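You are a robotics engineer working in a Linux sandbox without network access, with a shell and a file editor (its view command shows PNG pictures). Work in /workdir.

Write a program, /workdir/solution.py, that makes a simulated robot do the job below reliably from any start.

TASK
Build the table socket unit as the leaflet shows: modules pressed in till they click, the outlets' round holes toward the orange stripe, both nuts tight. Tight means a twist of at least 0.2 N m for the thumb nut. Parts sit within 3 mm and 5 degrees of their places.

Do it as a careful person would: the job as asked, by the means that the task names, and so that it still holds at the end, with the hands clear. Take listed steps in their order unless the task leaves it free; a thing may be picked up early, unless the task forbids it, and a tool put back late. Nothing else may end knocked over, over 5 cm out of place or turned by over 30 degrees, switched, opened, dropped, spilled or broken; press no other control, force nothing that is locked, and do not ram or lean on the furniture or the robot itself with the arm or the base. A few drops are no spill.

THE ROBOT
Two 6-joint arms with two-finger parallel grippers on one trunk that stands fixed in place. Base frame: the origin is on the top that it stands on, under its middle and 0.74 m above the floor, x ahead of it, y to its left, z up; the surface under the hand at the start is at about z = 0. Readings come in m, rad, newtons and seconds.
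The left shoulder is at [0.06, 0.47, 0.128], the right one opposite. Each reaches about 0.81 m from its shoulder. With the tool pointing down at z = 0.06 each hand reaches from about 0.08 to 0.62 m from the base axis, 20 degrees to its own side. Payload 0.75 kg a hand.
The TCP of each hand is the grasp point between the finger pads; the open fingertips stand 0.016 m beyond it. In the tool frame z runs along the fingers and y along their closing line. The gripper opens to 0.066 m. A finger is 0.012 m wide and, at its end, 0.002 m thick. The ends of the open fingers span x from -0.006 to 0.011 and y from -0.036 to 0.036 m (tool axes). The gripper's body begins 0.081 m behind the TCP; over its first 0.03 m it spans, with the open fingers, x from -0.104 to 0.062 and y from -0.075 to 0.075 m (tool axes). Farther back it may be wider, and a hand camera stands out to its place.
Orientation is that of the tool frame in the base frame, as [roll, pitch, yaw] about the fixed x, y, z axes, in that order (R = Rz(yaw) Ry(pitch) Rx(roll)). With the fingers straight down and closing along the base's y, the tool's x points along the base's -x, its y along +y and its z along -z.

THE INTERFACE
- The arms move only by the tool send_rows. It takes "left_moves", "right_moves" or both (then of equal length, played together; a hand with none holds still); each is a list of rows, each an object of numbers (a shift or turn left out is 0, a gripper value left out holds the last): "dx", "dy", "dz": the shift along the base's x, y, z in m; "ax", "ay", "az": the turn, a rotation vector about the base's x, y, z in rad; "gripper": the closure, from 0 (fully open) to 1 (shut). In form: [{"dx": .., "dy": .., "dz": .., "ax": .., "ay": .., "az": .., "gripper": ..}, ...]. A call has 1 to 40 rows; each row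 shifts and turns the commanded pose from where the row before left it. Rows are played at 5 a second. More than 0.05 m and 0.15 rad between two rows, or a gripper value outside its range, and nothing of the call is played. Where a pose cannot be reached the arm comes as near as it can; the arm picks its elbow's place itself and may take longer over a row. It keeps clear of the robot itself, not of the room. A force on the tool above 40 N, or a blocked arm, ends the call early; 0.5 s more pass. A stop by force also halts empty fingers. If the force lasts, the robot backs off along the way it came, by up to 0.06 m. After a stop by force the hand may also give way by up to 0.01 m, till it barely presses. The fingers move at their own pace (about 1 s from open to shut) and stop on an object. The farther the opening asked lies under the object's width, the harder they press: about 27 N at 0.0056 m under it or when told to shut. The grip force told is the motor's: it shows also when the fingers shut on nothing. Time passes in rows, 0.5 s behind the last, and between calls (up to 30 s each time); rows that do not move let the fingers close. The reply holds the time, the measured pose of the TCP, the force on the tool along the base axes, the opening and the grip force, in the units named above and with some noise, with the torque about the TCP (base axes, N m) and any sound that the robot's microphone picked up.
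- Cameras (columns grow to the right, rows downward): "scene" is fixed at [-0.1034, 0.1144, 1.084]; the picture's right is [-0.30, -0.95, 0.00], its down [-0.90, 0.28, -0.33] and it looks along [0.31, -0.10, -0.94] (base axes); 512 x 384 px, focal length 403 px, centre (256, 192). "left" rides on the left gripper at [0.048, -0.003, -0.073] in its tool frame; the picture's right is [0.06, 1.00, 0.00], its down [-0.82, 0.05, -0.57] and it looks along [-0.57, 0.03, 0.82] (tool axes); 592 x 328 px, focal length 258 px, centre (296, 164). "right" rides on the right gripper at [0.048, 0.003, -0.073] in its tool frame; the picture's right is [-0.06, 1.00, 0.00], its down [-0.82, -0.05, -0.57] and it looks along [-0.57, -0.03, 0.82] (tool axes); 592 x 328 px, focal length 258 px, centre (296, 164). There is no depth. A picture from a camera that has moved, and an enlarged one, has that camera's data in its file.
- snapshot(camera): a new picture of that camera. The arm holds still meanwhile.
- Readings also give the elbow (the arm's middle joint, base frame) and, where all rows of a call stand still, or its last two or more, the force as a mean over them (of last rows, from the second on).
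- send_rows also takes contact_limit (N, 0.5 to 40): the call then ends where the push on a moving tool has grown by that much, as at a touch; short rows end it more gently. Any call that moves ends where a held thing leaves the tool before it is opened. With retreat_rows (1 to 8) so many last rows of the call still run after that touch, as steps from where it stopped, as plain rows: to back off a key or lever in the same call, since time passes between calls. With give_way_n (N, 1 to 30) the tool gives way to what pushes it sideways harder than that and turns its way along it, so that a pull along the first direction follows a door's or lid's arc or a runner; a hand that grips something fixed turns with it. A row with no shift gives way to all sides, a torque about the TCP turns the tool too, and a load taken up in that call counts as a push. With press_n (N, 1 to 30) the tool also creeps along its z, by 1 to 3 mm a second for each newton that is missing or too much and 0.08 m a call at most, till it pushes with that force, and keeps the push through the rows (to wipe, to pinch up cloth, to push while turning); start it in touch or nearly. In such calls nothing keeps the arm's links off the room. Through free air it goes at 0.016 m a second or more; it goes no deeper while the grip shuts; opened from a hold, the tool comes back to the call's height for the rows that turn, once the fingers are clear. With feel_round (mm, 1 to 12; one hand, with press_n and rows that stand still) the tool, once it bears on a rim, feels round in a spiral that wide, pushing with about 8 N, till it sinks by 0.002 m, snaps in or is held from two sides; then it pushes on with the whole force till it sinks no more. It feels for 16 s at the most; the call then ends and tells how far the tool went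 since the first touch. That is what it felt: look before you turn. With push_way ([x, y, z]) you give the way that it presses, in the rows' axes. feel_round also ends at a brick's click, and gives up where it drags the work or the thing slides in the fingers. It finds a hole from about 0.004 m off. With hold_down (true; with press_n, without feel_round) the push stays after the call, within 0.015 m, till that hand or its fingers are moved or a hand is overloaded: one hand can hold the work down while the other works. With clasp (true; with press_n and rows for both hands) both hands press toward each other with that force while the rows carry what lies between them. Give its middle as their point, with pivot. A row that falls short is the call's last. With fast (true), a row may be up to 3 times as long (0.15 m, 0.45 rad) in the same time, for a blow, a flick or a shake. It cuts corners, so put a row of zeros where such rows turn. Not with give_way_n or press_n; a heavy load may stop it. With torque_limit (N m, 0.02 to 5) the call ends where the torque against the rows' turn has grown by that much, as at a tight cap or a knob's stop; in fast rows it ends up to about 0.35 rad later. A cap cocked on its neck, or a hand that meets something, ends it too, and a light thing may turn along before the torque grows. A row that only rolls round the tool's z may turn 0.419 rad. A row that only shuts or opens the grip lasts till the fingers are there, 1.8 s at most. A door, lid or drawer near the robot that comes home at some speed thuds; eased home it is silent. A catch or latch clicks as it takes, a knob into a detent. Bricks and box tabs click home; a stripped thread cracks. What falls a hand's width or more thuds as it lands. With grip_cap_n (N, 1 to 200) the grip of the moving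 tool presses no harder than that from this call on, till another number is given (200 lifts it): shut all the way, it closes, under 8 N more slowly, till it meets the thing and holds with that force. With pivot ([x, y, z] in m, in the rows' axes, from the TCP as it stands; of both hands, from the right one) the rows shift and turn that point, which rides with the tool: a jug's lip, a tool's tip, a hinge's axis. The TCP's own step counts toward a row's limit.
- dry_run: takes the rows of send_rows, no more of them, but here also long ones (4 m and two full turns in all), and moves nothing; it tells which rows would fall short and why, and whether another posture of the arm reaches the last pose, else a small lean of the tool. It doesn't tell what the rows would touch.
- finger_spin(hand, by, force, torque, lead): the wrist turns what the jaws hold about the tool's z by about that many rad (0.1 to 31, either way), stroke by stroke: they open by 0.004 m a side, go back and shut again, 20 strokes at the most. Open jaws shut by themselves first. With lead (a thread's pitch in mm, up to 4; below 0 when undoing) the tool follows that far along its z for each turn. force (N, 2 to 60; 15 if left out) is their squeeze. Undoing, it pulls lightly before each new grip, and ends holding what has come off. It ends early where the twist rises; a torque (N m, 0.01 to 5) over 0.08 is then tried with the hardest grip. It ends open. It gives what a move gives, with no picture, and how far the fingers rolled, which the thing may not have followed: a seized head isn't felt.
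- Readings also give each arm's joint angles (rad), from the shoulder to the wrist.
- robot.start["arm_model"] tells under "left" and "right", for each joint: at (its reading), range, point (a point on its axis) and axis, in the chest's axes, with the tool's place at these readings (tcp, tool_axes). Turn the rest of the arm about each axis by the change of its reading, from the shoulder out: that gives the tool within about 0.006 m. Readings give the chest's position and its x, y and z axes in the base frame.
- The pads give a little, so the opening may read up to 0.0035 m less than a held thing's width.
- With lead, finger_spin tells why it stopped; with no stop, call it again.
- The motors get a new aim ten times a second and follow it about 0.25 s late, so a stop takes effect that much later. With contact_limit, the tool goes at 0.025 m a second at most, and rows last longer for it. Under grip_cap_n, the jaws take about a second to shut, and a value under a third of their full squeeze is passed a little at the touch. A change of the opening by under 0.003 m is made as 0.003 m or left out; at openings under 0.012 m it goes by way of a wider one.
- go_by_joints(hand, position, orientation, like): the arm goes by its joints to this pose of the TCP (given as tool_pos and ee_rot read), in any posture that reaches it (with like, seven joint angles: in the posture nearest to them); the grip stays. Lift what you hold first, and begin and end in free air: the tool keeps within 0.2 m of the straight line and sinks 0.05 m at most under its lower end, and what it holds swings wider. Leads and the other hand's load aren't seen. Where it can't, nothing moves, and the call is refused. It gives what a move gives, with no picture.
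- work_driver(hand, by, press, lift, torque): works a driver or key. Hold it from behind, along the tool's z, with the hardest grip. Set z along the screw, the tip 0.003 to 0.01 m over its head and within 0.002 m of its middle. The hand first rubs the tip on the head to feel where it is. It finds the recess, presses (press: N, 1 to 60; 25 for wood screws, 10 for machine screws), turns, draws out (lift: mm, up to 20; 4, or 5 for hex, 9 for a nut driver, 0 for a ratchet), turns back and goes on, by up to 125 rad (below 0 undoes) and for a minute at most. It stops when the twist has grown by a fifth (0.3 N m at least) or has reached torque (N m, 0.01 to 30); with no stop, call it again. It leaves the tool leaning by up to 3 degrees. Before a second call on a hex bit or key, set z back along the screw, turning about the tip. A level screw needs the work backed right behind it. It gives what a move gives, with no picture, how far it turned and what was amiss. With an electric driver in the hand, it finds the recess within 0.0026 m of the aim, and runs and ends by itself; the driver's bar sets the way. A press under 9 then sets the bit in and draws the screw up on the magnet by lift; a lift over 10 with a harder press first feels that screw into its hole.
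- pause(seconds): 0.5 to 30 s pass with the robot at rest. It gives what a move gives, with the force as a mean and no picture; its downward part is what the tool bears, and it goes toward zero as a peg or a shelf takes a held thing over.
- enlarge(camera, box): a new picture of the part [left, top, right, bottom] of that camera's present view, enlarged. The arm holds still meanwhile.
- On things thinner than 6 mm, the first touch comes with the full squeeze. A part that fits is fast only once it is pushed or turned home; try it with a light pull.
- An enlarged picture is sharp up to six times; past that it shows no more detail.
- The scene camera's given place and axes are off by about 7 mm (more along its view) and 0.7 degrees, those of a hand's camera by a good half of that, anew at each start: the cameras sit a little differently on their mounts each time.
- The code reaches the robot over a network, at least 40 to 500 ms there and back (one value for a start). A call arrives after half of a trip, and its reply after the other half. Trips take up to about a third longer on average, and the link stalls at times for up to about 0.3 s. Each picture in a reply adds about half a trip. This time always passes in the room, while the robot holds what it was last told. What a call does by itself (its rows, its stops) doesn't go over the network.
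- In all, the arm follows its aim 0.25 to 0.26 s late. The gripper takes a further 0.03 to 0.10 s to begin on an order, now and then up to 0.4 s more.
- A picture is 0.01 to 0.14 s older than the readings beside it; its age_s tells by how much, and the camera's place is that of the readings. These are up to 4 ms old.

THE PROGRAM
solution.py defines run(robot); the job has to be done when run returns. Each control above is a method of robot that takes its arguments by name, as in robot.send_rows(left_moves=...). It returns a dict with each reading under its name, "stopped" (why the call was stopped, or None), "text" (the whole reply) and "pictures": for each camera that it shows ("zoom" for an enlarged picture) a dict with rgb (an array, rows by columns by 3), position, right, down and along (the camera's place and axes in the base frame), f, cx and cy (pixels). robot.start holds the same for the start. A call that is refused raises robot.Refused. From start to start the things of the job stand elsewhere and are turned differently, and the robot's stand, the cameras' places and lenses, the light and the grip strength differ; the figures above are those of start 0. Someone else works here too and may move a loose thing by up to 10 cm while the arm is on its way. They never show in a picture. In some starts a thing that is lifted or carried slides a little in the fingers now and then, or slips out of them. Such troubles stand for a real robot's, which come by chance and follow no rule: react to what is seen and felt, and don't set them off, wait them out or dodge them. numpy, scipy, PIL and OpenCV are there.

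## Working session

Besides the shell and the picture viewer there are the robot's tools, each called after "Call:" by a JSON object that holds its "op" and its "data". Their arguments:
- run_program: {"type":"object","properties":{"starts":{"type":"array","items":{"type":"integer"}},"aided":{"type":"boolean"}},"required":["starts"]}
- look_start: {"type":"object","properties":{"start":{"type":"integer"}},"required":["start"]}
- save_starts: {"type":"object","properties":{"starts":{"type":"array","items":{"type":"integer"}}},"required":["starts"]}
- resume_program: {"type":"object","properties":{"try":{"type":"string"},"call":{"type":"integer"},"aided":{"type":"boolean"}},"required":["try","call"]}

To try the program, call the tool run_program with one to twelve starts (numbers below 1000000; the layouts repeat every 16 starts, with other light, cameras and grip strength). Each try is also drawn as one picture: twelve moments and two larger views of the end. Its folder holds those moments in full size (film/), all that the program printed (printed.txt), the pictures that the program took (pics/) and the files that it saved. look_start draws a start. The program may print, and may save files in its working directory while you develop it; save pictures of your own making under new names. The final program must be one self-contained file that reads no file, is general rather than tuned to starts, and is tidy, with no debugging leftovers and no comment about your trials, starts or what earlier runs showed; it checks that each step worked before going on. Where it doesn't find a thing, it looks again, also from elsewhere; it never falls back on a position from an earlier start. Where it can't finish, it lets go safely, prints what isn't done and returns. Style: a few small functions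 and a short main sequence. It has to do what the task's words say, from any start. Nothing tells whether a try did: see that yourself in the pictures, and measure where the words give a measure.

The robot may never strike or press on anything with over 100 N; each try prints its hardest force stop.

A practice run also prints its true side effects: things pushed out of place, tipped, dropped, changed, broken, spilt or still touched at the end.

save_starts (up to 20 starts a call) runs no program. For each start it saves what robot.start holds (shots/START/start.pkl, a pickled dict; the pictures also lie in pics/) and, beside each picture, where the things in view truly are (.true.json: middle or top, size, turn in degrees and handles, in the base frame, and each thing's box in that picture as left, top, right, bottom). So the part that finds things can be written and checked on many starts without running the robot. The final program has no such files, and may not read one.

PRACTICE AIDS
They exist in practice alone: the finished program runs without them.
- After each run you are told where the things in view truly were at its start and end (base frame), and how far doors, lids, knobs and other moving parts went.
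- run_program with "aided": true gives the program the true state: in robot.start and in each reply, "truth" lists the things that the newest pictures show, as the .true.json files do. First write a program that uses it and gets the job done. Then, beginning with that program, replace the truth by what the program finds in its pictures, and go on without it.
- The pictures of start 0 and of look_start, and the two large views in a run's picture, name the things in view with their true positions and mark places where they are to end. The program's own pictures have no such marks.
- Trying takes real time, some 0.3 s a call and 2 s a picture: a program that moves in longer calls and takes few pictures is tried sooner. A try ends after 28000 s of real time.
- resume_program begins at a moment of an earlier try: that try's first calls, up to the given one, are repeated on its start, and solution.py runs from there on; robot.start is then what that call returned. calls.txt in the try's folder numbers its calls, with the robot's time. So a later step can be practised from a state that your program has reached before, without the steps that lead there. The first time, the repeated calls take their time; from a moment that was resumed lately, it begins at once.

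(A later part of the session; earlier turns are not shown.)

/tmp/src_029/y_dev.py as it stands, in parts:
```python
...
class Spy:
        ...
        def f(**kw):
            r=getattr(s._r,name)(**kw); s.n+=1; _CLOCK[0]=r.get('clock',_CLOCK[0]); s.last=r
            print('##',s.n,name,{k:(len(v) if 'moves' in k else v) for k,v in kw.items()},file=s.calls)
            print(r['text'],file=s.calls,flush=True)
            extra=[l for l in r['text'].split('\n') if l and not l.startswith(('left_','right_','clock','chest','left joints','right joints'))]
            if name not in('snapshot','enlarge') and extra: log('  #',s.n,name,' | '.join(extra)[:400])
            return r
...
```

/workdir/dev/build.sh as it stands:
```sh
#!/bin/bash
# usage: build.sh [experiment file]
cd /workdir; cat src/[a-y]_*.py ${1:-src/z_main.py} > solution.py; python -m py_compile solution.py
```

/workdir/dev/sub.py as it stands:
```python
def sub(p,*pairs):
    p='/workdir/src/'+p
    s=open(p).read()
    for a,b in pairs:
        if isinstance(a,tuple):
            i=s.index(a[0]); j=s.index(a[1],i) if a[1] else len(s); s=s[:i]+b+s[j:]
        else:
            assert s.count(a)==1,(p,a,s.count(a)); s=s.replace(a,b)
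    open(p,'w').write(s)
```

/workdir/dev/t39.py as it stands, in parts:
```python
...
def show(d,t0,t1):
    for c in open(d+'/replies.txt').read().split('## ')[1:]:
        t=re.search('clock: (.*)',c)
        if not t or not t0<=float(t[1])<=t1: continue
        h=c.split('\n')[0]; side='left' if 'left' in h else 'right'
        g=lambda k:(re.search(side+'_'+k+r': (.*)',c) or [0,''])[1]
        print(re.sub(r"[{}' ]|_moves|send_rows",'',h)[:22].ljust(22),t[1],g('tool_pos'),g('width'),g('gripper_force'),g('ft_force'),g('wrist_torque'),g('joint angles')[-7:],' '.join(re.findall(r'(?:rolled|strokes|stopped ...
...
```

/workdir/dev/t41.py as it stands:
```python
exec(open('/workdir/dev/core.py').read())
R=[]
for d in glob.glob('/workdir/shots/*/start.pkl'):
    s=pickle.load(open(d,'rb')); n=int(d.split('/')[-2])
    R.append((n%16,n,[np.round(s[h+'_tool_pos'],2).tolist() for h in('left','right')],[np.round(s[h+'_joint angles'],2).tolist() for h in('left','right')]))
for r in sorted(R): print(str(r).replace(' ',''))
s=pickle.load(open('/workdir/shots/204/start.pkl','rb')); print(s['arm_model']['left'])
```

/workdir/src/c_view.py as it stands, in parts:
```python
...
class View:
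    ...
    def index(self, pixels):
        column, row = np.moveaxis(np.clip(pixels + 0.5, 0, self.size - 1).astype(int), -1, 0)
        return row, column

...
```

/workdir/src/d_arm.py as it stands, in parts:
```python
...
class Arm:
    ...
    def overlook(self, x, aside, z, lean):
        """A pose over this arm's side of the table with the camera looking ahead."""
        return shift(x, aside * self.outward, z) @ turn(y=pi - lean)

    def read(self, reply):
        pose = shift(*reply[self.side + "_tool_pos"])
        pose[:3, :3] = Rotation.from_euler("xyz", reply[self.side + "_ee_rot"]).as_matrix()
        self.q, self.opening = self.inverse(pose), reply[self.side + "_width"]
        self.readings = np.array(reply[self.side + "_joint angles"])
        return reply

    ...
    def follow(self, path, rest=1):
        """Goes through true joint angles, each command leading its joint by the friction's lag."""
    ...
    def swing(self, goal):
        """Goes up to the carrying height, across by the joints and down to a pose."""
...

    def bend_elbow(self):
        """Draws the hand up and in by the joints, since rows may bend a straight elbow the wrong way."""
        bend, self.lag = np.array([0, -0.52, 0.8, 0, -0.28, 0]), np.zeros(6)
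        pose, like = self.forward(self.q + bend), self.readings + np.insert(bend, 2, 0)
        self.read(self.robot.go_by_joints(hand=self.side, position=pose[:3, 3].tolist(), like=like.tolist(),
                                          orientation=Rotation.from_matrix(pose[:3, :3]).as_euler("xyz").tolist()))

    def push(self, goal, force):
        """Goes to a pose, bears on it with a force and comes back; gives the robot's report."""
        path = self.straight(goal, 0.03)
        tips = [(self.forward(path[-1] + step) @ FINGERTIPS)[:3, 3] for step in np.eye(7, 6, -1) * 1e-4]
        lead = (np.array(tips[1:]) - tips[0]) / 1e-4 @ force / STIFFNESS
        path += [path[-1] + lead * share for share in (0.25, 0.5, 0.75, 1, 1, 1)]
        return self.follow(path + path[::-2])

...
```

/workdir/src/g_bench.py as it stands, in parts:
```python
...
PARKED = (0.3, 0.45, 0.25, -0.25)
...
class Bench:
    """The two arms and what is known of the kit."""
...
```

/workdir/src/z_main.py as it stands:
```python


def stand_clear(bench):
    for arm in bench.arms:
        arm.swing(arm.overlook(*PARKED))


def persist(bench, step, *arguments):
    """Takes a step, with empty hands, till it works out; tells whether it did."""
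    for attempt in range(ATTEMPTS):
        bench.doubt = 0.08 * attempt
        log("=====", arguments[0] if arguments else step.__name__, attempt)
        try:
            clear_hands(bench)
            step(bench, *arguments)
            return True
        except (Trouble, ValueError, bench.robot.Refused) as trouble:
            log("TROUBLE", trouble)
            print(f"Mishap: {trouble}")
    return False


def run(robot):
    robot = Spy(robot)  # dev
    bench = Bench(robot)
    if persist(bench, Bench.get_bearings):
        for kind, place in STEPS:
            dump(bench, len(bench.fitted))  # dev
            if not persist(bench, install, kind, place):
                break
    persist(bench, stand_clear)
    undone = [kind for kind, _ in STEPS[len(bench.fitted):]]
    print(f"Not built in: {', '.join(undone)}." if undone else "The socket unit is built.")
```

```bash
cd /workdir && cat src/h_handle.py src/g_bench.py; python dev/t41.py | head -70
```

```text
# ---------------------------------------------------------------- taking a part and setting it down

PAD, NUT_PAD = shift(x=3 * MM, z=11 * MM), shift(z=11 * MM)     # where the fingers bear; a nut is held on the axis
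GRIP_DEPTH = {**dict.fromkeys(MODULES, 8 * MM), "nut": 7 * MM, "plate": -9 * MM}      # of the pads, under its top
FINGER_POINTS = np.array([(x, side * y, z) for side in (-1, 1) for y, z, xs in
                          ((1, 16, (-2, 8)), (6, -4, (-10, 14)), (11, -24, (-18, 20))) for x in xs]) * MM


def places_for(kind, place):
    """The poses that count as one and the same place."""
    return [place @ turn(z=2 * pi * k / SYMMETRY[kind]) for k in range(SYMMETRY[kind])]


def crowding(tool, opening, solids):
    points = FINGER_POINTS + np.outer(np.sign(FINGER_POINTS[:, 1]), [0, opening / 2, 0])
    return 5 * max(0, 1 - gap(apply(tool, points), solids) / 0.006) ** 4


def placing_cost(bench, arm, kind, place, grasp):
    """How awkward a grasp is at a part's place: cramped, leaning, or with the camera looking off the unit."""
    tool, lean = bench.housing @ place @ grasp, tilt_of(DOWN @ grasp)
    if lean > (0.1 if kind == "nut" else 0.8):
        return np.inf
    looking_off = norm(place[:2, 3]) - (place @ grasp)[:2, 0] @ place[:2, 3]
    wound_up = max(0, abs(arm.inverse(tool)[5]) - 1.6) * (kind == "nut")          # leaves the wrist no room to spin
    return arm.strain(tool) + arm.strain(shift(z=0.04) @ tool) + lean ** 2 + 1.2 * looking_off + wound_up


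def strain_at(bench, arm, tool):
    """The strain in and just over a pose. Once only nuts lie about, the hand may come lower away from the unit."""
    clear = bench.plate is None and gap(apply(tool, HAND_CORNERS), [bench.housing @ FOOTPRINT]) > 0.04
    return sum(arm.strain(shift(z=z) @ tool, 0.015 if clear else WORK_TOP) for z in (0, 0.04))


def grasps(kind, pose):
    """Tool poses in a part's frame that take it from above, by two sides or by its top and underside."""
    pad = NUT_PAD if kind == "nut" else PAD
    rolls = [turn(y=k * pi / 2) for k in range(4)] + [turn(z=k * pi / 4) @ turn(x=side * pi / 2)
                                                      for k, side in product((0, 1), (-1, 1))]
    for yaw, roll in product(np.arange(0, 2 * pi, {"plate": pi, "nut": pi / 6}.get(kind, pi / 2)), rolls):
        face = shift(z=-HEIGHT[kind] / 2) @ turn(z=yaw) @ roll
        if tilt_of(pose @ face) < radians(50 if abs(roll[2, 1]) < 0.5 else 25):
            top = (HEIGHT if abs(roll[2, 2]) > 0.5 else WIDTH)[kind] / 2
            for lean in LEANS:
                yield face @ shift(z=top - GRIP_DEPTH[kind]) @ turn(y=pi + lean) @ inv(pad)


def resting_cost(grasp):
    """How awkward a grasp is for setting a part down: one that lies wrong has to be taken aslant, to tip it up."""
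    tilt = tilt_of(DOWN @ grasp)
    return tilt ** 2 if tilt < 0.8 else 4 * (tilt if tilt < 2.3 else tilt - 2)


def plan_grasp(bench, kind, pose, place):
    """The arm, grasp and opening that take a part with most room, and whether it can then go straight in."""
    solids, options = bench.obstacles(but=pose), []
    for arm, grasp in product(bench.arms, grasps(kind, pose)):
        cost = strain_at(bench, arm, pose @ grasp) + RANDOM.random() * bench.doubt
        if cost < 3:
            crowded, margin = min((crowding(pose @ grasp, WIDTH[kind] + margin, solids) + extra, margin)
                                  for margin, extra in ((0.014, 0), (0.007, 0.15)))
            direct = min(placing_cost(bench, arm, kind, same, grasp) for same in places_for(kind, place))
            by_rest = 2 + resting_cost(grasp)
            options.append((cost + crowded + min(direct, by_rest), arm, grasp, margin, direct < by_rest))
    if not options:
        raise Trouble(f"the {kind} lies out of reach")
    log("plan", kind, round(min(options, key=itemgetter(0))[0], 2))
    return min(options, key=itemgetter(0))[1:]


def check_load(arm, solids=()):
    """Measures the held part, which between the fingers can only slide and pivot; gives the view."""
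    (kind, held), view = arm.load, arm.look()
    sigma = spread([3, 0.4, 3], [0.7, 6, 0.7], held) + spread(0, [0, 0, 10 * (kind == "nut")])
    guesses = [view.tool @ shift(z=z) @ held for z in (0, 0, 0.004, 0.008)]
    pose, score = best_fit(view, shape_for(view, kind, guesses[0]), guesses, sigma, solids)
    log("   held", show(inv(view.tool @ held) @ pose), round(score, 2), arm.opening)
    if score < FAIR - 0.1 * (kind == "plate") or arm.opening < WIDTH[kind] / 2:
        raise Trouble(f"the {kind} is not in the hand as it should be")
    arm.load = kind, inv(view.tool) @ pose
    return view


def take(bench, arm, kind, noted, grasp, margin):
    """Looks at a part from just over it, takes it and checks how it sits in the hand."""
    view = bench.view_from(arm, noted @ grasp @ shift(z=-0.045))
    solids = bench.unit.at(bench.housing).solids
    pose, score = best_fit(view, shape_for(view, kind, noted), [noted] * 4, spread(4, 3), solids)
    log("   pregrasp", show(inv(noted) @ pose), round(score, 2))
    if score < FAIR + 0.08 or distance(pose, noted) > 0.008 or tilt_of(inv(noted) @ pose) > 0.22:
        raise Trouble(f"the {kind} is no longer where it was")
    arm.grip(WIDTH[kind] + margin)
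    arm.line(pose @ grasp @ shift(z=-0.022))
    arm.line(pose @ grasp, speed=0.05)
    bench.forget(noted)
    arm.load = kind, inv(grasp)
    arm.grip(0)
    arm.line(shift(z=0.04) @ arm.pose)
    check_load(arm)


def free_spots(bench, arm, near):
    """Spots on the board for the load, the best first. The arm that is to spin a nut on has to reach it upright."""
    (kind, held), solids, taker, spots = arm.load, bench.obstacles(), bench.nearest_arm(near), []
    for x, y in bench.board[:2] + list(product(np.arange(-0.11, 0.1, 0.03), np.arange(-0.3, 0.31, 0.03))):
        room = gap(np.array([[x, y, 0.02]]), solids)
        cost = 40 * max(0, 0.075 - room) + norm([x, y] - near[:2]) + arm.strain(arm.aim([x, y, 0.04], 0))
        if kind == "nut" and upright(arm.pose @ held):
            cost += strain_at(bench, taker, taker.aim([x, y, 0.03], 0, lean=0))
        spots.append((cost, x, y))
    return sorted(spots)


def resting_pose(bench, arm, near):
    """The tool's pose for leaving its load on the board, as upright as can be."""
    (kind, held), free, options = arm.load, free_spots(bench, arm, near)[:4], []
    for (cost, x, y), yaw, lean in product(free, np.arange(0, 2 * pi, pi / 6), LEANS):
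        tool = turn(z=yaw) @ turn(y=pi + lean)
        tilt, z = tilt_of(tool @ held), bench.board[2] + half_height(kind, tool @ held)
        tool = shift(*([x, y, z] - middle_of(kind, tool @ held))) @ tool
        quarters = round(tilt / (pi / 2))
        options.append((cost + 3 * quarters + 4 * (tilt - quarters * pi / 2) ** 2 + strain_at(bench, arm, tool), tool))
    log("   rest", round(min(options, key=itemgetter(0))[0], 2))
    return min(options, key=itemgetter(0))[1]


def set_down(bench, arm, near):
    """Leaves the load on the board; the plate goes back to where it was taken from."""
    kind, held = arm.load
    tool = bench.plate @ inv(held) if kind == "plate" else resting_pose(bench, arm, near)
    log("   set down", show(tool), show(tool @ held))
    bench.move(arm, shift(z=0.04) @ tool)
    arm.line(shift(z=0.012) @ tool)
    arm.line(tool, speed=0.03)
    arm.let_go(0.015)
    bench.loose += [] if kind == "plate" else [(kind, tool @ held, 1)]
    arm.line(shift(z=0.04) @ tool)
    arm.grip(FULL_OPENING)


def clear_hands(bench):
    """Empties, lifts and opens the hands. Where a load has gone, it is noted as lying under the hand."""
    for arm in bench.arms:
        if arm.q[2] < JOINT_LOW[2]:
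            arm.bend_elbow()
        if arm.load:
            arm.grip(0)
            (kind, held), point = arm.load, arm.pose[:3, 3]
            if arm.opening > WIDTH[kind] / 2:
                set_down(bench, arm, point)
            elif kind != "plate":
                bench.loose.append((kind, shift(*point[:2], 0.05), 1))
        if arm.opening < FULL_OPENING - 0.003 or arm.pose[2, 3] < 0.1:
            arm.let_go(0.004)
            arm.line(shift(z=max(0, 0.115 - arm.pose[2, 3])) @ arm.pose)
            arm.grip(FULL_OPENING)

# ---------------------------------------------------------------- what is where

GOOD, FAIR = 0.7, 0.5                # scores from which a fit is believed: anywhere, and where it is expected
SURVEY = [(0.16, 0.05, 0.24, -0.35), (0.32, 0.05, 0.24, 0), (0.2, 0.17, 0.24, -0.35),       # x, |y|, z, lean
          (0.28, 0.25, 0.24, -0.35), (0.24, 0.37, 0.24, -0.35), (0.32, 0.41, 0.24, -0.2)]
MIDDLE = [(0.18, 0.05, 0.24, -0.15), (0.28, 0.08, 0.24, -0.1), (0.22, 0.18, 0.24, -0.2), (0.14, 0.1, 0.24, -0.2)]
FOOTPRINT = block(0, 0, 60, 280, 125, 100)         # the room over and under the housing's top or the plate
PARKED = (0.3, 0.45, 0.25, -0.25)
CALIBRATION = [(0.03, 0.14, 0.1, 1.1), (0.02, 0.12, 0.5, 0), (0.06, 0.12, 0.05, -1.2), (0, 0.11, 0.4, 2.4)]


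def gap(points, solids):
    """The least distance from points to solids."""
    solids = np.array(solids)
    beyond = np.maximum(abs(apply(inv(solids), points)) - 1, 0) * norm(solids[:, None, :3, :3], axis=2)
    return norm(beyond, axis=2).min()


class Bench:
    """The two arms and what is known of the kit."""

    def __init__(self, robot):
        self.robot, self.arms = robot, [Arm(robot, side) for side in ("left", "right")]
        self.housing = self.plate = self.board = None
        self.doubt = 0.0          # grows with failures, and makes for other choices
        self.fitted = []          # kind and pose in the housing's frame of what is built in
        self.loose = []           # kind, pose and score of the modules and nuts lying about

    @property
    def unit(self):
        """The shape of the housing with all that is built into it."""
        return sum((SHAPES[kind].at(place) for kind, place in self.fitted), HOUSING)

    def obstacles(self, but=None):
        things = [(self.unit, self.housing), (PLATE, self.plate)] + [(SHAPES[part[0]], part[1]) for part in self.loose]
        return [pose @ solid for shape, pose in things if pose is not None and pose is not but
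                for solid in shape.solids]

    def move(self, arm, goal):
        """Brings one arm to a pose, with the other one out of its way."""
        for other in self.arms:
            if other is not arm and other.pose[1, 3] * other.outward < 0.35 + max(0, goal[1, 3] * other.outward) / 2:
                other.swing(other.overlook(*PARKED))
        step = step_between(arm.pose, goal)
        (arm.line if norm(step[:3]) < 0.025 and norm(step[3:]) < 0.15 else arm.swing)(goal)

    def view_from(self, arm, goal):
        self.move(arm, goal)
        return arm.look()

    def nearest_arm(self, point):
        return min(self.arms, key=lambda arm: norm(arm.shoulder - point))

    def find_housing(self, arm):
        """Looks over the middle of the table for the housing, with an empty hand; gives the view that shows it."""
        def likelihood(found):
            as_before = 0 if self.housing is None else found[0][:3, 0] @ self.housing[:3, 0]
            return found[1] + orange(view, found[0]) / 400 + 0.05 * as_before

        arm = next(other for other in (arm, *self.arms) if not other.load)
        for place in MIDDLE + SURVEY[:3]:
            view, pose, score = self.view_from(arm, arm.overlook(*place)), None, 0
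            for guess in scan(view, self.unit, 0.047):
                found = fit_grid(view, self.unit, guess)
                if found[1] > max(FAIR, score):
                    pose, score = max(found, fit_grid(view, self.unit, found[0] @ turn(z=pi)), key=likelihood)
                    log("   stripe", orange(view, pose), orange(view, pose @ turn(z=pi)), round(score, 2), show(pose))
                if score > GOOD:
                    break
            unmoved = self.fitted and score and (abs(step_between(self.housing, pose)) < spread(10, 3)).all()
            if score > GOOD - 0.05 * bool(self.fitted) or unmoved:
                self.housing = pose
                return view
        raise Trouble("the housing is not to be seen")

    def find_plate(self):
        """Looks for the plate: flat on the board, on the housing, or leaning on it."""
        solids = self.unit.at(self.housing).solids
        for place, arm in zip(MIDDLE * 2, [self.arms[1]] * 4 + [self.arms[0]] * 4):
            view = self.view_from(arm, arm.overlook(*place))
            lies = (scan(view, PLATE, *lie) for lie in ((0.024, 0), (0.064, 0), (0.045, 0.35)))
            for guess in chain([] if self.plate is None else [self.plate], *lies):
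                pose, score = fit_grid(view, PLATE, guess, solids)
                if score > GOOD + 0.1 - self.doubt / 5 and tilt_of(pose) < 0.5:
                    log("   plate", show(pose), round(score, 2))
                    self.plate = pose
                    return pose
        raise Trouble("the plate is not to be seen")

    def housing_in(self, view, solids):
        """Measures the housing anew; tells whether it is still about where it was."""
        pose, score = fit_grid(view, self.unit, self.housing, solids)
        log("   H", show(inv(self.housing) @ pose), round(score, 2))
        if score < FAIR or distance(pose, self.housing) > 0.02:
            return False
        self.housing = pose
        return True

    def find_fingers(self, arm):
        """Corrects the camera's place on the hand by where it sees the fingertips."""
        for place in SURVEY[::-1] * 2:
            self.move(arm, arm.overlook(*place))
            view = arm.look(at_fingers=True)
            tool, score = best_fit(view, fingertips(arm.opening), [view.tool] * 4, spread(3, 0.3))
            if score > 0.75:
                arm.mount = arm.rough_mount = inv(tool) @ view.camera
                return
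        raise Trouble(f"the {arm.side} camera does not show the fingertips")

    def sight_housing(self, arm):
        """Views of the housing from several postures of an arm, for its calibration."""
        view = self.find_housing(arm)
        sightings = [(arm, arm.q, inv(view.camera) @ self.housing)]
        for aside, back, lean, roll in CALIBRATION:
            point = self.housing[:3, 3] + [0, aside * arm.outward, -0.01]
            view = self.view_from(arm, arm.aim(point, back, lean, -roll * arm.outward))
            pose, score = fit_grid(view, self.unit, self.housing)
            if score > GOOD:
                sightings.append((arm, arm.q, inv(view.camera) @ pose))
        return sightings

    def get_bearings(self):
        """Calibrates both arms on the housing, and finds the plate and the loose parts."""
        for arm in self.arms:
            self.find_fingers(arm)
        for _ in range(3):
            left, right = map(self.sight_housing, self.arms)
            self.housing, agree = calibrate(left + right, self.housing)
            if agree and min(len(left), len(right)) >= 4:
                break
        self.board = self.find_plate()[:3, 3] - [0.083, 0, 0.015]
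        for arm in self.arms:
            arm.leaflet = self.board[:2] + [0.163, 0]
        self.survey()

    def can_lie(self, kind, pose):
        """Whether a loose part can be in this pose: not inside the kit nor, unless its colour proves it, in the air."""
        kit = self.unit.at(self.housing) + (Shape() if self.plate is None else PLATE.at(self.plate))
        middle = middle_of(kind, pose)
        foot = middle[2] - half_height(kind, pose) - self.board[2]
        borne = foot < 0.015 or gap(middle[None], self.obstacles()) < 0.75 * WIDTH[kind] or kind in HUES
        return borne and foot > -0.025 and gap(middle[None], kit.solids) > 0.35 * HEIGHT[kind]

    def looks_right(self, view, kind, pose):
        """An upright module has to show its marks; so has an outlet on the plate, whose windows look like one."""
        on_plate = self.plate is not None and gap(middle_of(kind, pose)[None], [self.plate @ FOOTPRINT]) < 0.015
        needs_marks = kind != "nut" and upright(pose) or kind == "outlet" and on_plate and self.doubt < 0.1
        return colour_fits(view, kind, pose) and (not needs_marks or evidence(view, kind, pose) > 0.6)

    def note_parts(self, view, kind, fallen=False, near=None, reach=0):
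        """Adds the parts that a view shows to the loose ones; of two in one place the likelier stays."""
        kit = [pose @ FOOTPRINT for pose in (self.housing, self.plate) if pose is not None]
        for point in spots(view, kind):
            room, leaflet = gap(point[None], kit), point[:2] - self.arms[0].leaflet
            if (room < 0.008 and not fallen or near is not None and norm((point - near)[:2]) > reach
                    or leaflet[0] > 0.01 and abs(leaflet[1]) < 0.25):
                continue
            pose, score = fit_part(view, kind, point, self.unit.at(self.housing).solids, fallen)
            rivals = [part for part in self.loose if norm(middle_of(*part[:2]) - middle_of(kind, pose)) < 0.028]
            log("   part", kind, show(pose), round(score, 2), self.looks_right(view, kind, pose), self.can_lie(kind, pose), round(evidence(view, kind, pose), 2))
            if (score > GOOD - 0.08 * (kind == "nut" and fallen) and all(score > rival[2] for rival in rivals)
                    and (fallen or upright(pose)) and self.looks_right(view, kind, pose) and self.can_lie(kind, pose)):
                self.loose = [part for part in self.loose if not any(part is rival for rival in rivals)]
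                self.loose.append((kind, pose, score))

    def survey(self, missing=None):
        """Notes all loose parts anew. For a missing one it looks more thoroughly, and from other places."""
        self.loose = []
        for arm, places in zip(self.arms[::-1], (SURVEY, SURVEY[::-1])):
            for place in places:
                elsewhere = shift(*RANDOM.uniform(-0.025, 0.025, 2) * bool(missing))
                view = self.view_from(arm, elsewhere @ arm.overlook(*place))
                for kind in (*MODULES, "nut"):
                    self.note_parts(view, kind, fallen=kind == missing)

    def forget(self, pose):
        self.loose = [part for part in self.loose if part[1] is not pose]

    def note_built_in(self, kind, place):
        self.fitted.append((kind, place))
        self.loose = [part for part in self.loose if distance(part[1], self.housing @ place) > 0.03]
        self.plate = None if kind == "plate" else self.plate

    def look_near(self, kind, point, reach, back, roll):
        """The poses of parts that lie near a point and were not noted before, the likeliest first."""
        others, arm = list(self.loose), self.nearest_arm(point)
        view = self.view_from(arm, arm.aim(point, back, roll=roll) @ shift(x=(back - 0.09) / 2))
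        self.note_parts(view, kind, True, point, reach)
        fresh = [part for part in self.loose if not any(part is other for other in others)]
        return [part[1] for part in sorted(fresh, key=lambda part: norm(part[1][:3, 3] - point) - part[2])]

    def look_round(self, kind, pose):
        """A fallen part is easily mistaken: it has to show from a side, and from an end, which tells its top."""
        self.forget(pose)
        for angles in ((1.2, -1.2, pi - 1.2, pi + 1.2), (0, pi)):
            point, heading = middle_of(kind, pose), np.arctan2(pose[1, 2], pose[0, 2])
            arm = self.nearest_arm(point)
            places = [shift(*point) @ turn(z=heading + angle) @ turn(y=pi - 0.3) @ shift(z=-0.09) for angle in angles]
            view = self.view_from(arm, min(places, key=arm.strain))
            pose, score = fit_lying(view, kind, [pose] * 4, self.unit.at(self.housing).solids)
            log("   round", show(pose), round(score, 2), (middle_of(kind, pose) - point) / MM, round(evidence(view, kind, pose), 2))
            if score < FAIR + 0.08 or norm(middle_of(kind, pose) - point) > 0.012:
                return None
        self.loose.append((kind, pose, score))
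        return pose

    def candidates(self, kind, wanted_at):
        """Where a loose part may be: as noted, near there, or anywhere on the table."""
        for again in (False, True):
            if again:
                self.find_housing(self.arms[0])
                if self.plate is not None:
                    self.find_plate()
                self.survey(kind)
            noted = [(score < 0.78 and kind != "nut", distance(pose, wanted_at) + RANDOM.random() * self.doubt, pose)
                     for other, pose, score in self.loose if other == kind]
            for _, _, pose in sorted(noted):
                yield pose
                self.find_housing(self.nearest_arm(pose[:3, 3]))
                for roll in (0, 1.7, -1.7):
                    yield from self.look_near(kind, middle_of(kind, pose), 0.17, 0.18, roll)

    def find(self, kind, wanted_at):
        """The pose of a loose part, as seen from close by."""
        for noted, roll in zip(self.candidates(kind, wanted_at), cycle((0, 0.8, -0.8))):
            self.forget(noted)
            for pose in self.look_near(kind, middle_of(kind, noted), 0.03, 0.09, roll)[:1]:
                pose = pose if upright(pose) else self.look_round(kind, pose)
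                if pose is not None:
                    return pose
        raise Trouble(f"no loose {kind} is to be seen")
(0,0,[[0.4,0.47,0.2],[0.36,-0.41,0.32]],[[-0.0,-0.07,0.0,1.73,0.0,1.49,-0.0],[0.2,-0.13,0.0,1.39,-0.0,1.89,0.2]])
(0,304,[[0.29,0.01,0.23],[0.31,-0.32,0.28]],[[1.11,0.7,0.0,0.48,0.0,1.97,1.1],[0.53,-0.2,0.0,1.63,-0.0,1.72,0.52]])
(1,1,[[0.35,0.04,0.23],[0.32,-0.27,0.29]],[[0.98,0.77,0.0,0.36,0.0,2.03,0.97],[0.66,-0.05,0.0,1.42,0.0,1.79,0.66]])
(1,305,[[0.28,0.05,0.26],[0.39,-0.26,0.23]],[[1.08,0.48,0.0,0.75,0.0,1.92,1.07],[0.57,0.13,0.0,1.4,-0.0,1.63,0.57]])
(2,2,[[0.34,0.07,0.25],[0.3,-0.19,0.26]],[[0.95,0.56,0.0,0.68,0.0,1.93,0.94],[0.87,0.03,0.0,1.44,-0.0,1.69,0.86]])
(2,306,[[0.35,0.05,0.23],[0.39,-0.26,0.23]],[[0.96,0.63,0.0,0.62,0.0,1.91,0.96],[0.57,0.12,0.0,1.41,-0.0,1.63,0.57]])
(3,3,[[0.33,0.12,0.25],[0.31,-0.17,0.23]],[[0.91,0.31,0.0,1.06,0.0,1.78,0.9],[0.88,0.12,0.0,1.4,0.0,1.63,0.87]])
(3,307,[[0.33,0.11,0.23],[0.31,-0.16,0.28]],[[0.92,0.35,0.0,1.08,0.0,1.73,0.91],[0.88,0.18,0.0,1.18,0.0,1.8,0.88]])
(4,4,[[0.35,0.06,0.23],[0.32,-0.27,0.31]],[[0.96,0.59,0.0,0.68,0.0,1.88,0.95],[0.66,-0.07,0.0,1.39,0.0,1.84,0.65]])
(4,308,[[0.34,0.07,0.23],[0.31,-0.17,0.23]],[[0.95,0.51,0.0,0.82,0.0,1.83,0.94],[0.88,0.1,0.0,1.43,0.0,1.63,0.87]])
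(5,5,[[0.34,0.09,0.23],[0.29,-0.21,0.28]],[[0.94,0.45,0.0,0.93,0.0,1.78,0.93],[0.86,-0.01,0.0,1.42,0.0,1.75,0.86]])
(5,309,[[0.33,0.13,0.23],[0.39,-0.26,0.23]],[[0.91,0.29,0.0,1.17,0.0,1.7,0.9],[0.56,0.12,0.0,1.41,0.0,1.63,0.55]])
(6,6,[[0.4,0.47,0.28],[0.31,-0.46,0.29]],[[-0.0,-0.05,0.0,1.46,-0.0,1.75,-0.0],[0.06,-0.32,0.0,1.71,0.0,1.77,0.06]])
(6,310,[[0.4,0.47,0.28],[0.29,-0.38,0.28]],[[-0.0,-0.05,0.0,1.47,-0.0,1.74,-0.0],[0.38,-0.34,0.0,1.74,0.0,1.76,0.37]])
(7,7,[[0.28,0.08,0.28],[0.36,-0.21,0.23]],[[1.06,0.38,0.0,0.87,0.0,1.91,1.06],[0.71,0.14,0.0,1.37,0.0,1.64,0.71]])
(7,311,[[0.33,0.12,0.26],[0.31,-0.17,0.26]],[[0.91,0.35,0.0,0.98,0.0,1.83,0.91],[0.88,0.14,0.0,1.29,0.0,1.73,0.87]])
(8,8,[[0.28,0.08,0.28],[0.33,-0.26,0.26]],[[1.06,0.37,0.0,0.88,0.0,1.91,1.06],[0.66,-0.05,0.0,1.51,-0.0,1.7,0.66]])
(8,312,[[0.35,0.06,0.23],[0.35,-0.27,0.23]],[[0.96,0.6,0.0,0.67,0.0,1.89,0.96],[0.6,-0.01,0.0,1.57,-0.0,1.6,0.6]])
(9,9,[[0.4,0.47,0.25],[0.33,-0.44,0.26]],[[-0.0,-0.06,0.0,1.56,-0.0,1.66,-0.0],[0.11,-0.29,0.0,1.77,-0.0,1.67,0.11]])
(9,313,[[0.4,0.47,0.2],[0.27,-0.32,0.36]],[[-0.0,-0.07,0.0,1.73,-0.0,1.49,-0.0],[0.62,-0.25,0.0,1.38,-0.0,2.02,0.62]])
(10,10,[[0.27,0.09,0.29],[0.29,-0.2,0.28]],[[1.06,0.32,0.0,0.94,0.0,1.9,1.05],[0.86,0.01,0.0,1.38,-0.0,1.77,0.86]])
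(10,314,[[0.34,0.1,0.23],[0.39,-0.26,0.23]],[[0.92,0.37,0.0,1.04,0.0,1.74,0.92],[0.57,0.12,0.0,1.4,0.0,1.63,0.57]])
(11,11,[[0.34,0.08,0.26],[0.3,-0.19,0.28]],[[0.94,0.5,0.0,0.75,0.0,1.91,0.93],[0.86,0.04,0.0,1.34,0.0,1.78,0.86]])
(11,315,[[0.35,0.05,0.23],[0.28,-0.21,0.31]],[[0.96,0.63,0.0,0.62,0.0,1.91,0.96],[0.86,-0.02,0.0,1.31,0.0,1.86,0.85]])
(12,12,[[0.29,0.03,0.23],[0.39,-0.41,0.29]],[[1.1,0.58,0.0,0.7,0.0,1.87,1.09],[0.2,-0.06,0.0,1.42,0.0,1.79,0.2]])
(12,108,[[0.4,0.47,0.29],[0.32,-0.26,0.3]],[[0.0,-0.04,0.0,1.42,-0.0,1.79,-0.0],[0.66,-0.05,0.0,1.4,0.0,1.8,0.66]])
(12,204,[[0.29,0.0,0.23],[0.28,-0.31,0.36]],[[1.12,0.87,0.0,0.17,0.0,2.12,1.11],[0.62,-0.2,0.0,1.35,0.0,2.0,0.62]])
(12,300,[[0.4,0.47,0.29],[0.32,-0.27,0.3]],[[0.0,-0.04,0.0,1.41,-0.0,1.79,-0.0],[0.65,-0.09,0.0,1.44,0.0,1.8,0.65]])
(12,316,[[0.4,0.47,0.26],[0.3,-0.36,0.26]],[[0.0,-0.06,0.0,1.56,-0.0,1.66,-0.0],[0.44,-0.28,0.0,1.76,-0.0,1.68,0.44]])
(12,332,[[0.4,0.47,0.23],[0.42,-0.34,0.23]],[[0.0,-0.07,0.0,1.66,-0.0,1.57,-0.0],[0.36,0.09,0.0,1.45,-0.0,1.62,0.36]])
(12,348,[[0.29,0.02,0.26],[0.3,-0.29,0.33]],[[1.1,0.72,0.0,0.36,0.0,2.08,1.09],[0.64,-0.12,0.0,1.37,-0.0,1.91,0.64]])
(12,364,[[0.35,0.04,0.23],[0.27,-0.32,0.34]],[[0.98,0.74,0.0,0.42,0.0,2.0,0.97],[0.62,-0.26,0.0,1.45,0.0,1.96,0.62]])
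(13,13,[[0.32,0.14,0.27],[0.34,-0.09,0.23]],[[0.9,0.26,0.0,1.09,0.0,1.81,0.89],[0.93,0.43,0.0,0.96,0.0,1.77,0.93]])
(13,301,[[0.33,0.13,0.23],[0.32,-0.15,0.23]],[[0.91,0.28,0.0,1.18,0.0,1.7,0.9],[0.89,0.19,0.0,1.31,0.0,1.66,0.88]])
(14,14,[[0.35,0.05,0.23],[0.31,-0.16,0.23]],[[0.96,0.63,0.0,0.62,0.0,1.92,0.96],[0.88,0.14,0.0,1.38,0.0,1.64,0.87]])
(14,302,[[0.34,0.08,0.23],[0.3,-0.19,0.27]],[[0.94,0.48,0.0,0.88,0.0,1.8,0.94],[0.87,0.04,0.0,1.38,-0.0,1.73,0.86]])
(15,15,[[0.34,0.1,0.23],[0.31,-0.17,0.28]],[[0.92,0.38,0.0,1.03,0.0,1.75,0.92],[0.88,0.14,0.0,1.22,0.0,1.79,0.87]])
(15,303,[[0.34,0.09,0.23],[0.32,-0.15,0.28]],[[0.93,0.44,0.0,0.94,0.0,1.78,0.93],[0.89,0.22,0.0,1.12,0.0,1.82,0.88]])
{'at': [1.11736, 0.8676, 0.0, 0.16703, 0.00297, 2.12197, 1.11317], 'range': [[-3.05433, 3.05433], [-1.81514, 1.22173], [0.0, 0.0], [0.03491, 3.10669], [-3.05433, 3.05433], [-1.8326, 2.19911], [-3.05433, 3.05433]], 'point': [[0.06, 0.47, -0.048], [0.06, 0.47, 0.0], [0.06, 0.47, 0.0], [0.1771, 0.2297, 0.1486], [0.2524, 0.0751, 0.2508], [0.29, -0.0022, 0.3019], [0.2891, -0.0009, 0.1972]], 'axis': [[0.0, 0.0, -1.0], [0.899, 0.438, 0.0], [0.0, 0.0, 0.0], [0.899, 0.438, 0.0], [-0.3765, 0.7728, -0.5109], [0.8996, 0.4367, -0.0025], [0.0088, -0.0124, 0.9999]], 'slides': [False, False, False, False, False, False, False], 'tcp': [0.2884, 0.0003, 0.1022], 'tool_axes': [[-1.0, 0.0049, 0.0081], [0.005, 0.9999, 0.0124], [-0.008, 0.0124, -0.9999]]}
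```

```bash
cd /workdir && cat runs/042_start204/printed.txt | head -30; cat runs/041_start204/replies.txt | cut -c1-400 | grep -v right_ | head -90
```

```text
[-1.12  1.03  0.04 -0.    2.08 -1.11] [1.12 0.87 0.   0.17 0.   2.12 1.11] [0.2884, 0.0004, 0.2301]
bent [1.12 0.9  0.   0.04 0.   2.21 1.11] [ 284.4     8.8   246.1    -0.32 -179.77   -0.14]
Traceback (most recent call last):
  File "solution.py", line 1296, in run
    stand_clear(bench); print('parked', bench.arms[0].readings)
    ~~~~~~~~~~~^^^^^^^
  File "solution.py", line 1272, in stand_clear
    arm.swing(arm.overlook(*PARKED))
    ~~~~~~~~~^^^^^^^^^^^^^^^^^^^^^^^
  File "solution.py", line 484, in swing
    self.follow(path + [end], rest=2)
    ~~~~~~~~~~~^^^^^^^^^^^^^^^^^^^^^^
  File "solution.py", line 460, in follow
    report = "\n".join(self.send(rows[first:first + 40])["text"] for first in range(0, len(rows), 40))
  File "solution.py", line 460, in <genexpr>
    report = "\n".join(self.send(rows[first:first + 40])["text"] for first in range(0, len(rows), 40))
                       ~~~~~~~~~^^^^^^^^^^^^^^^^^^^^^^^^
  File "solution.py", line 447, in send
    raise Trouble(reply["stopped"])
<run_path>.Trouble: stopped in row 17 (left hand): the arm was blocked; the commanded pose is now the measured one
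## 1 go_by_joints {'hand': 'left', 'position': [0.27295476592063295, 0.032011569692756, 0.24517710101192136], 'like': [1.117, 0.867, 0.0, 0.168, 0.003, 2.122, 1.114], 'orientation': [3.1290628084726264, -0.008128146713233919, 3.1373382639030507]}
clock: 1.6
left_tool_pos: [0.2849, 0.0074, 0.2395]
left_ee_rot: [3.128, -0.009, 3.137]
left_ft_force: [1.9, -4.3, 4.1]
left_wrist_torque: [-0.09, -0.03, 0.01]
left_width: 0.066
left_gripper_force: 0.0
left_joint angles: [1.117, 0.913, 0.0, 0.035, 0.003, 2.21, 1.114]
left_elbow: [0.1801, 0.224, 0.2641]
chest position: [-0.0002, -0.0, 0.1281]
chest axes: [[1.0, 0.0, 0.0], [0.0, 1.0, 0.0], [0.0, 0.0, 1.0]]
## 2 send_rows {'left_moves': 17}
clock: 6.5
left_tool_pos: [0.3552, 0.0545, 0.2579]
left_ee_rot: [-3.098, -0.031, -3.135]
left_ft_force: [-1.7, 2.2, -2.2]
left_mean force: [0.94, -0.78, -1.62]
left_wrist_torque: [0.04, 0.08, -0.05]
left_width: 0.066
left_gripper_force: 0.0
left_joint angles: [0.934, 0.876, 0.0, 0.038, 0.065, 2.21, 0.979]
left_elbow: [0.22, 0.2539, 0.274]
left joints allow a turn about the tool's z of: [0.0, 0.0]
chest position: [-0.0002, -0.0, 0.1281]
chest axes: [[1.0, 0.0, 0.0], [0.0, 1.0, 0.0], [0.0, 0.0, 1.0]]
stops so far: 1
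stopped in row 17 (left hand): the arm was blocked; the commanded pose is now the measured one
```

```bash
cd /workdir && python - <<'EOF'
exec(open('dev/sub.py').read())
s=open('src/d_arm.py').read()
a=s.index('    def bend_elbow'); b=s.index('    def push(')
s=s[:a]+'''    def bend_elbow(self):
        """Tips the hand in beyond the wrist's range, which makes a straight elbow bend the right way."""
        tipped = np.r_[self.q[:4], 2.45, self.q[5]]
        self.follow([tipped] * 4 + [tipped + [0, -0.25, 0.5, 0, -0.3, 0]])

'''+s[b:]
open('src/d_arm.py','w').write(s)
EOF
cat > dev/e_elbow.py <<'EOF'


def stand_clear(bench):
    for arm in bench.arms:
        arm.swing(arm.overlook(*PARKED))


def run(robot):
    robot = Spy(robot)
    bench = Bench(robot)
    a = bench.arms[0]
    print(a.q, a.readings, robot.start['left_tool_pos'])
    def tell(name, f):
        try: f()
        except Trouble as t: print('   trouble', t)
        print(name, a.readings, a.q, show(a.pose))
    tell('bent', a.bend_elbow)
    tell('parked', lambda: stand_clear(bench))
    if robot.start['left_joint angles'][3] < .2:
        for k in range(2):
            a.read(robot.go_by_joints(hand='left', position=robot.start['left_tool_pos'], orientation=robot.start['left_ee_rot'], like=robot.start['left_joint angles'])); a.lag*=0
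            print('back', a.readings)
            tell('stuck?', lambda: stand_clear(bench))
            if a.q[2] < .3:
                tell('bent', a.bend_elbow)
                tell('parked', lambda: stand_clear(bench))
EOF
bash dev/build.sh dev/e_elbow.py
```

```text
(no output)
```

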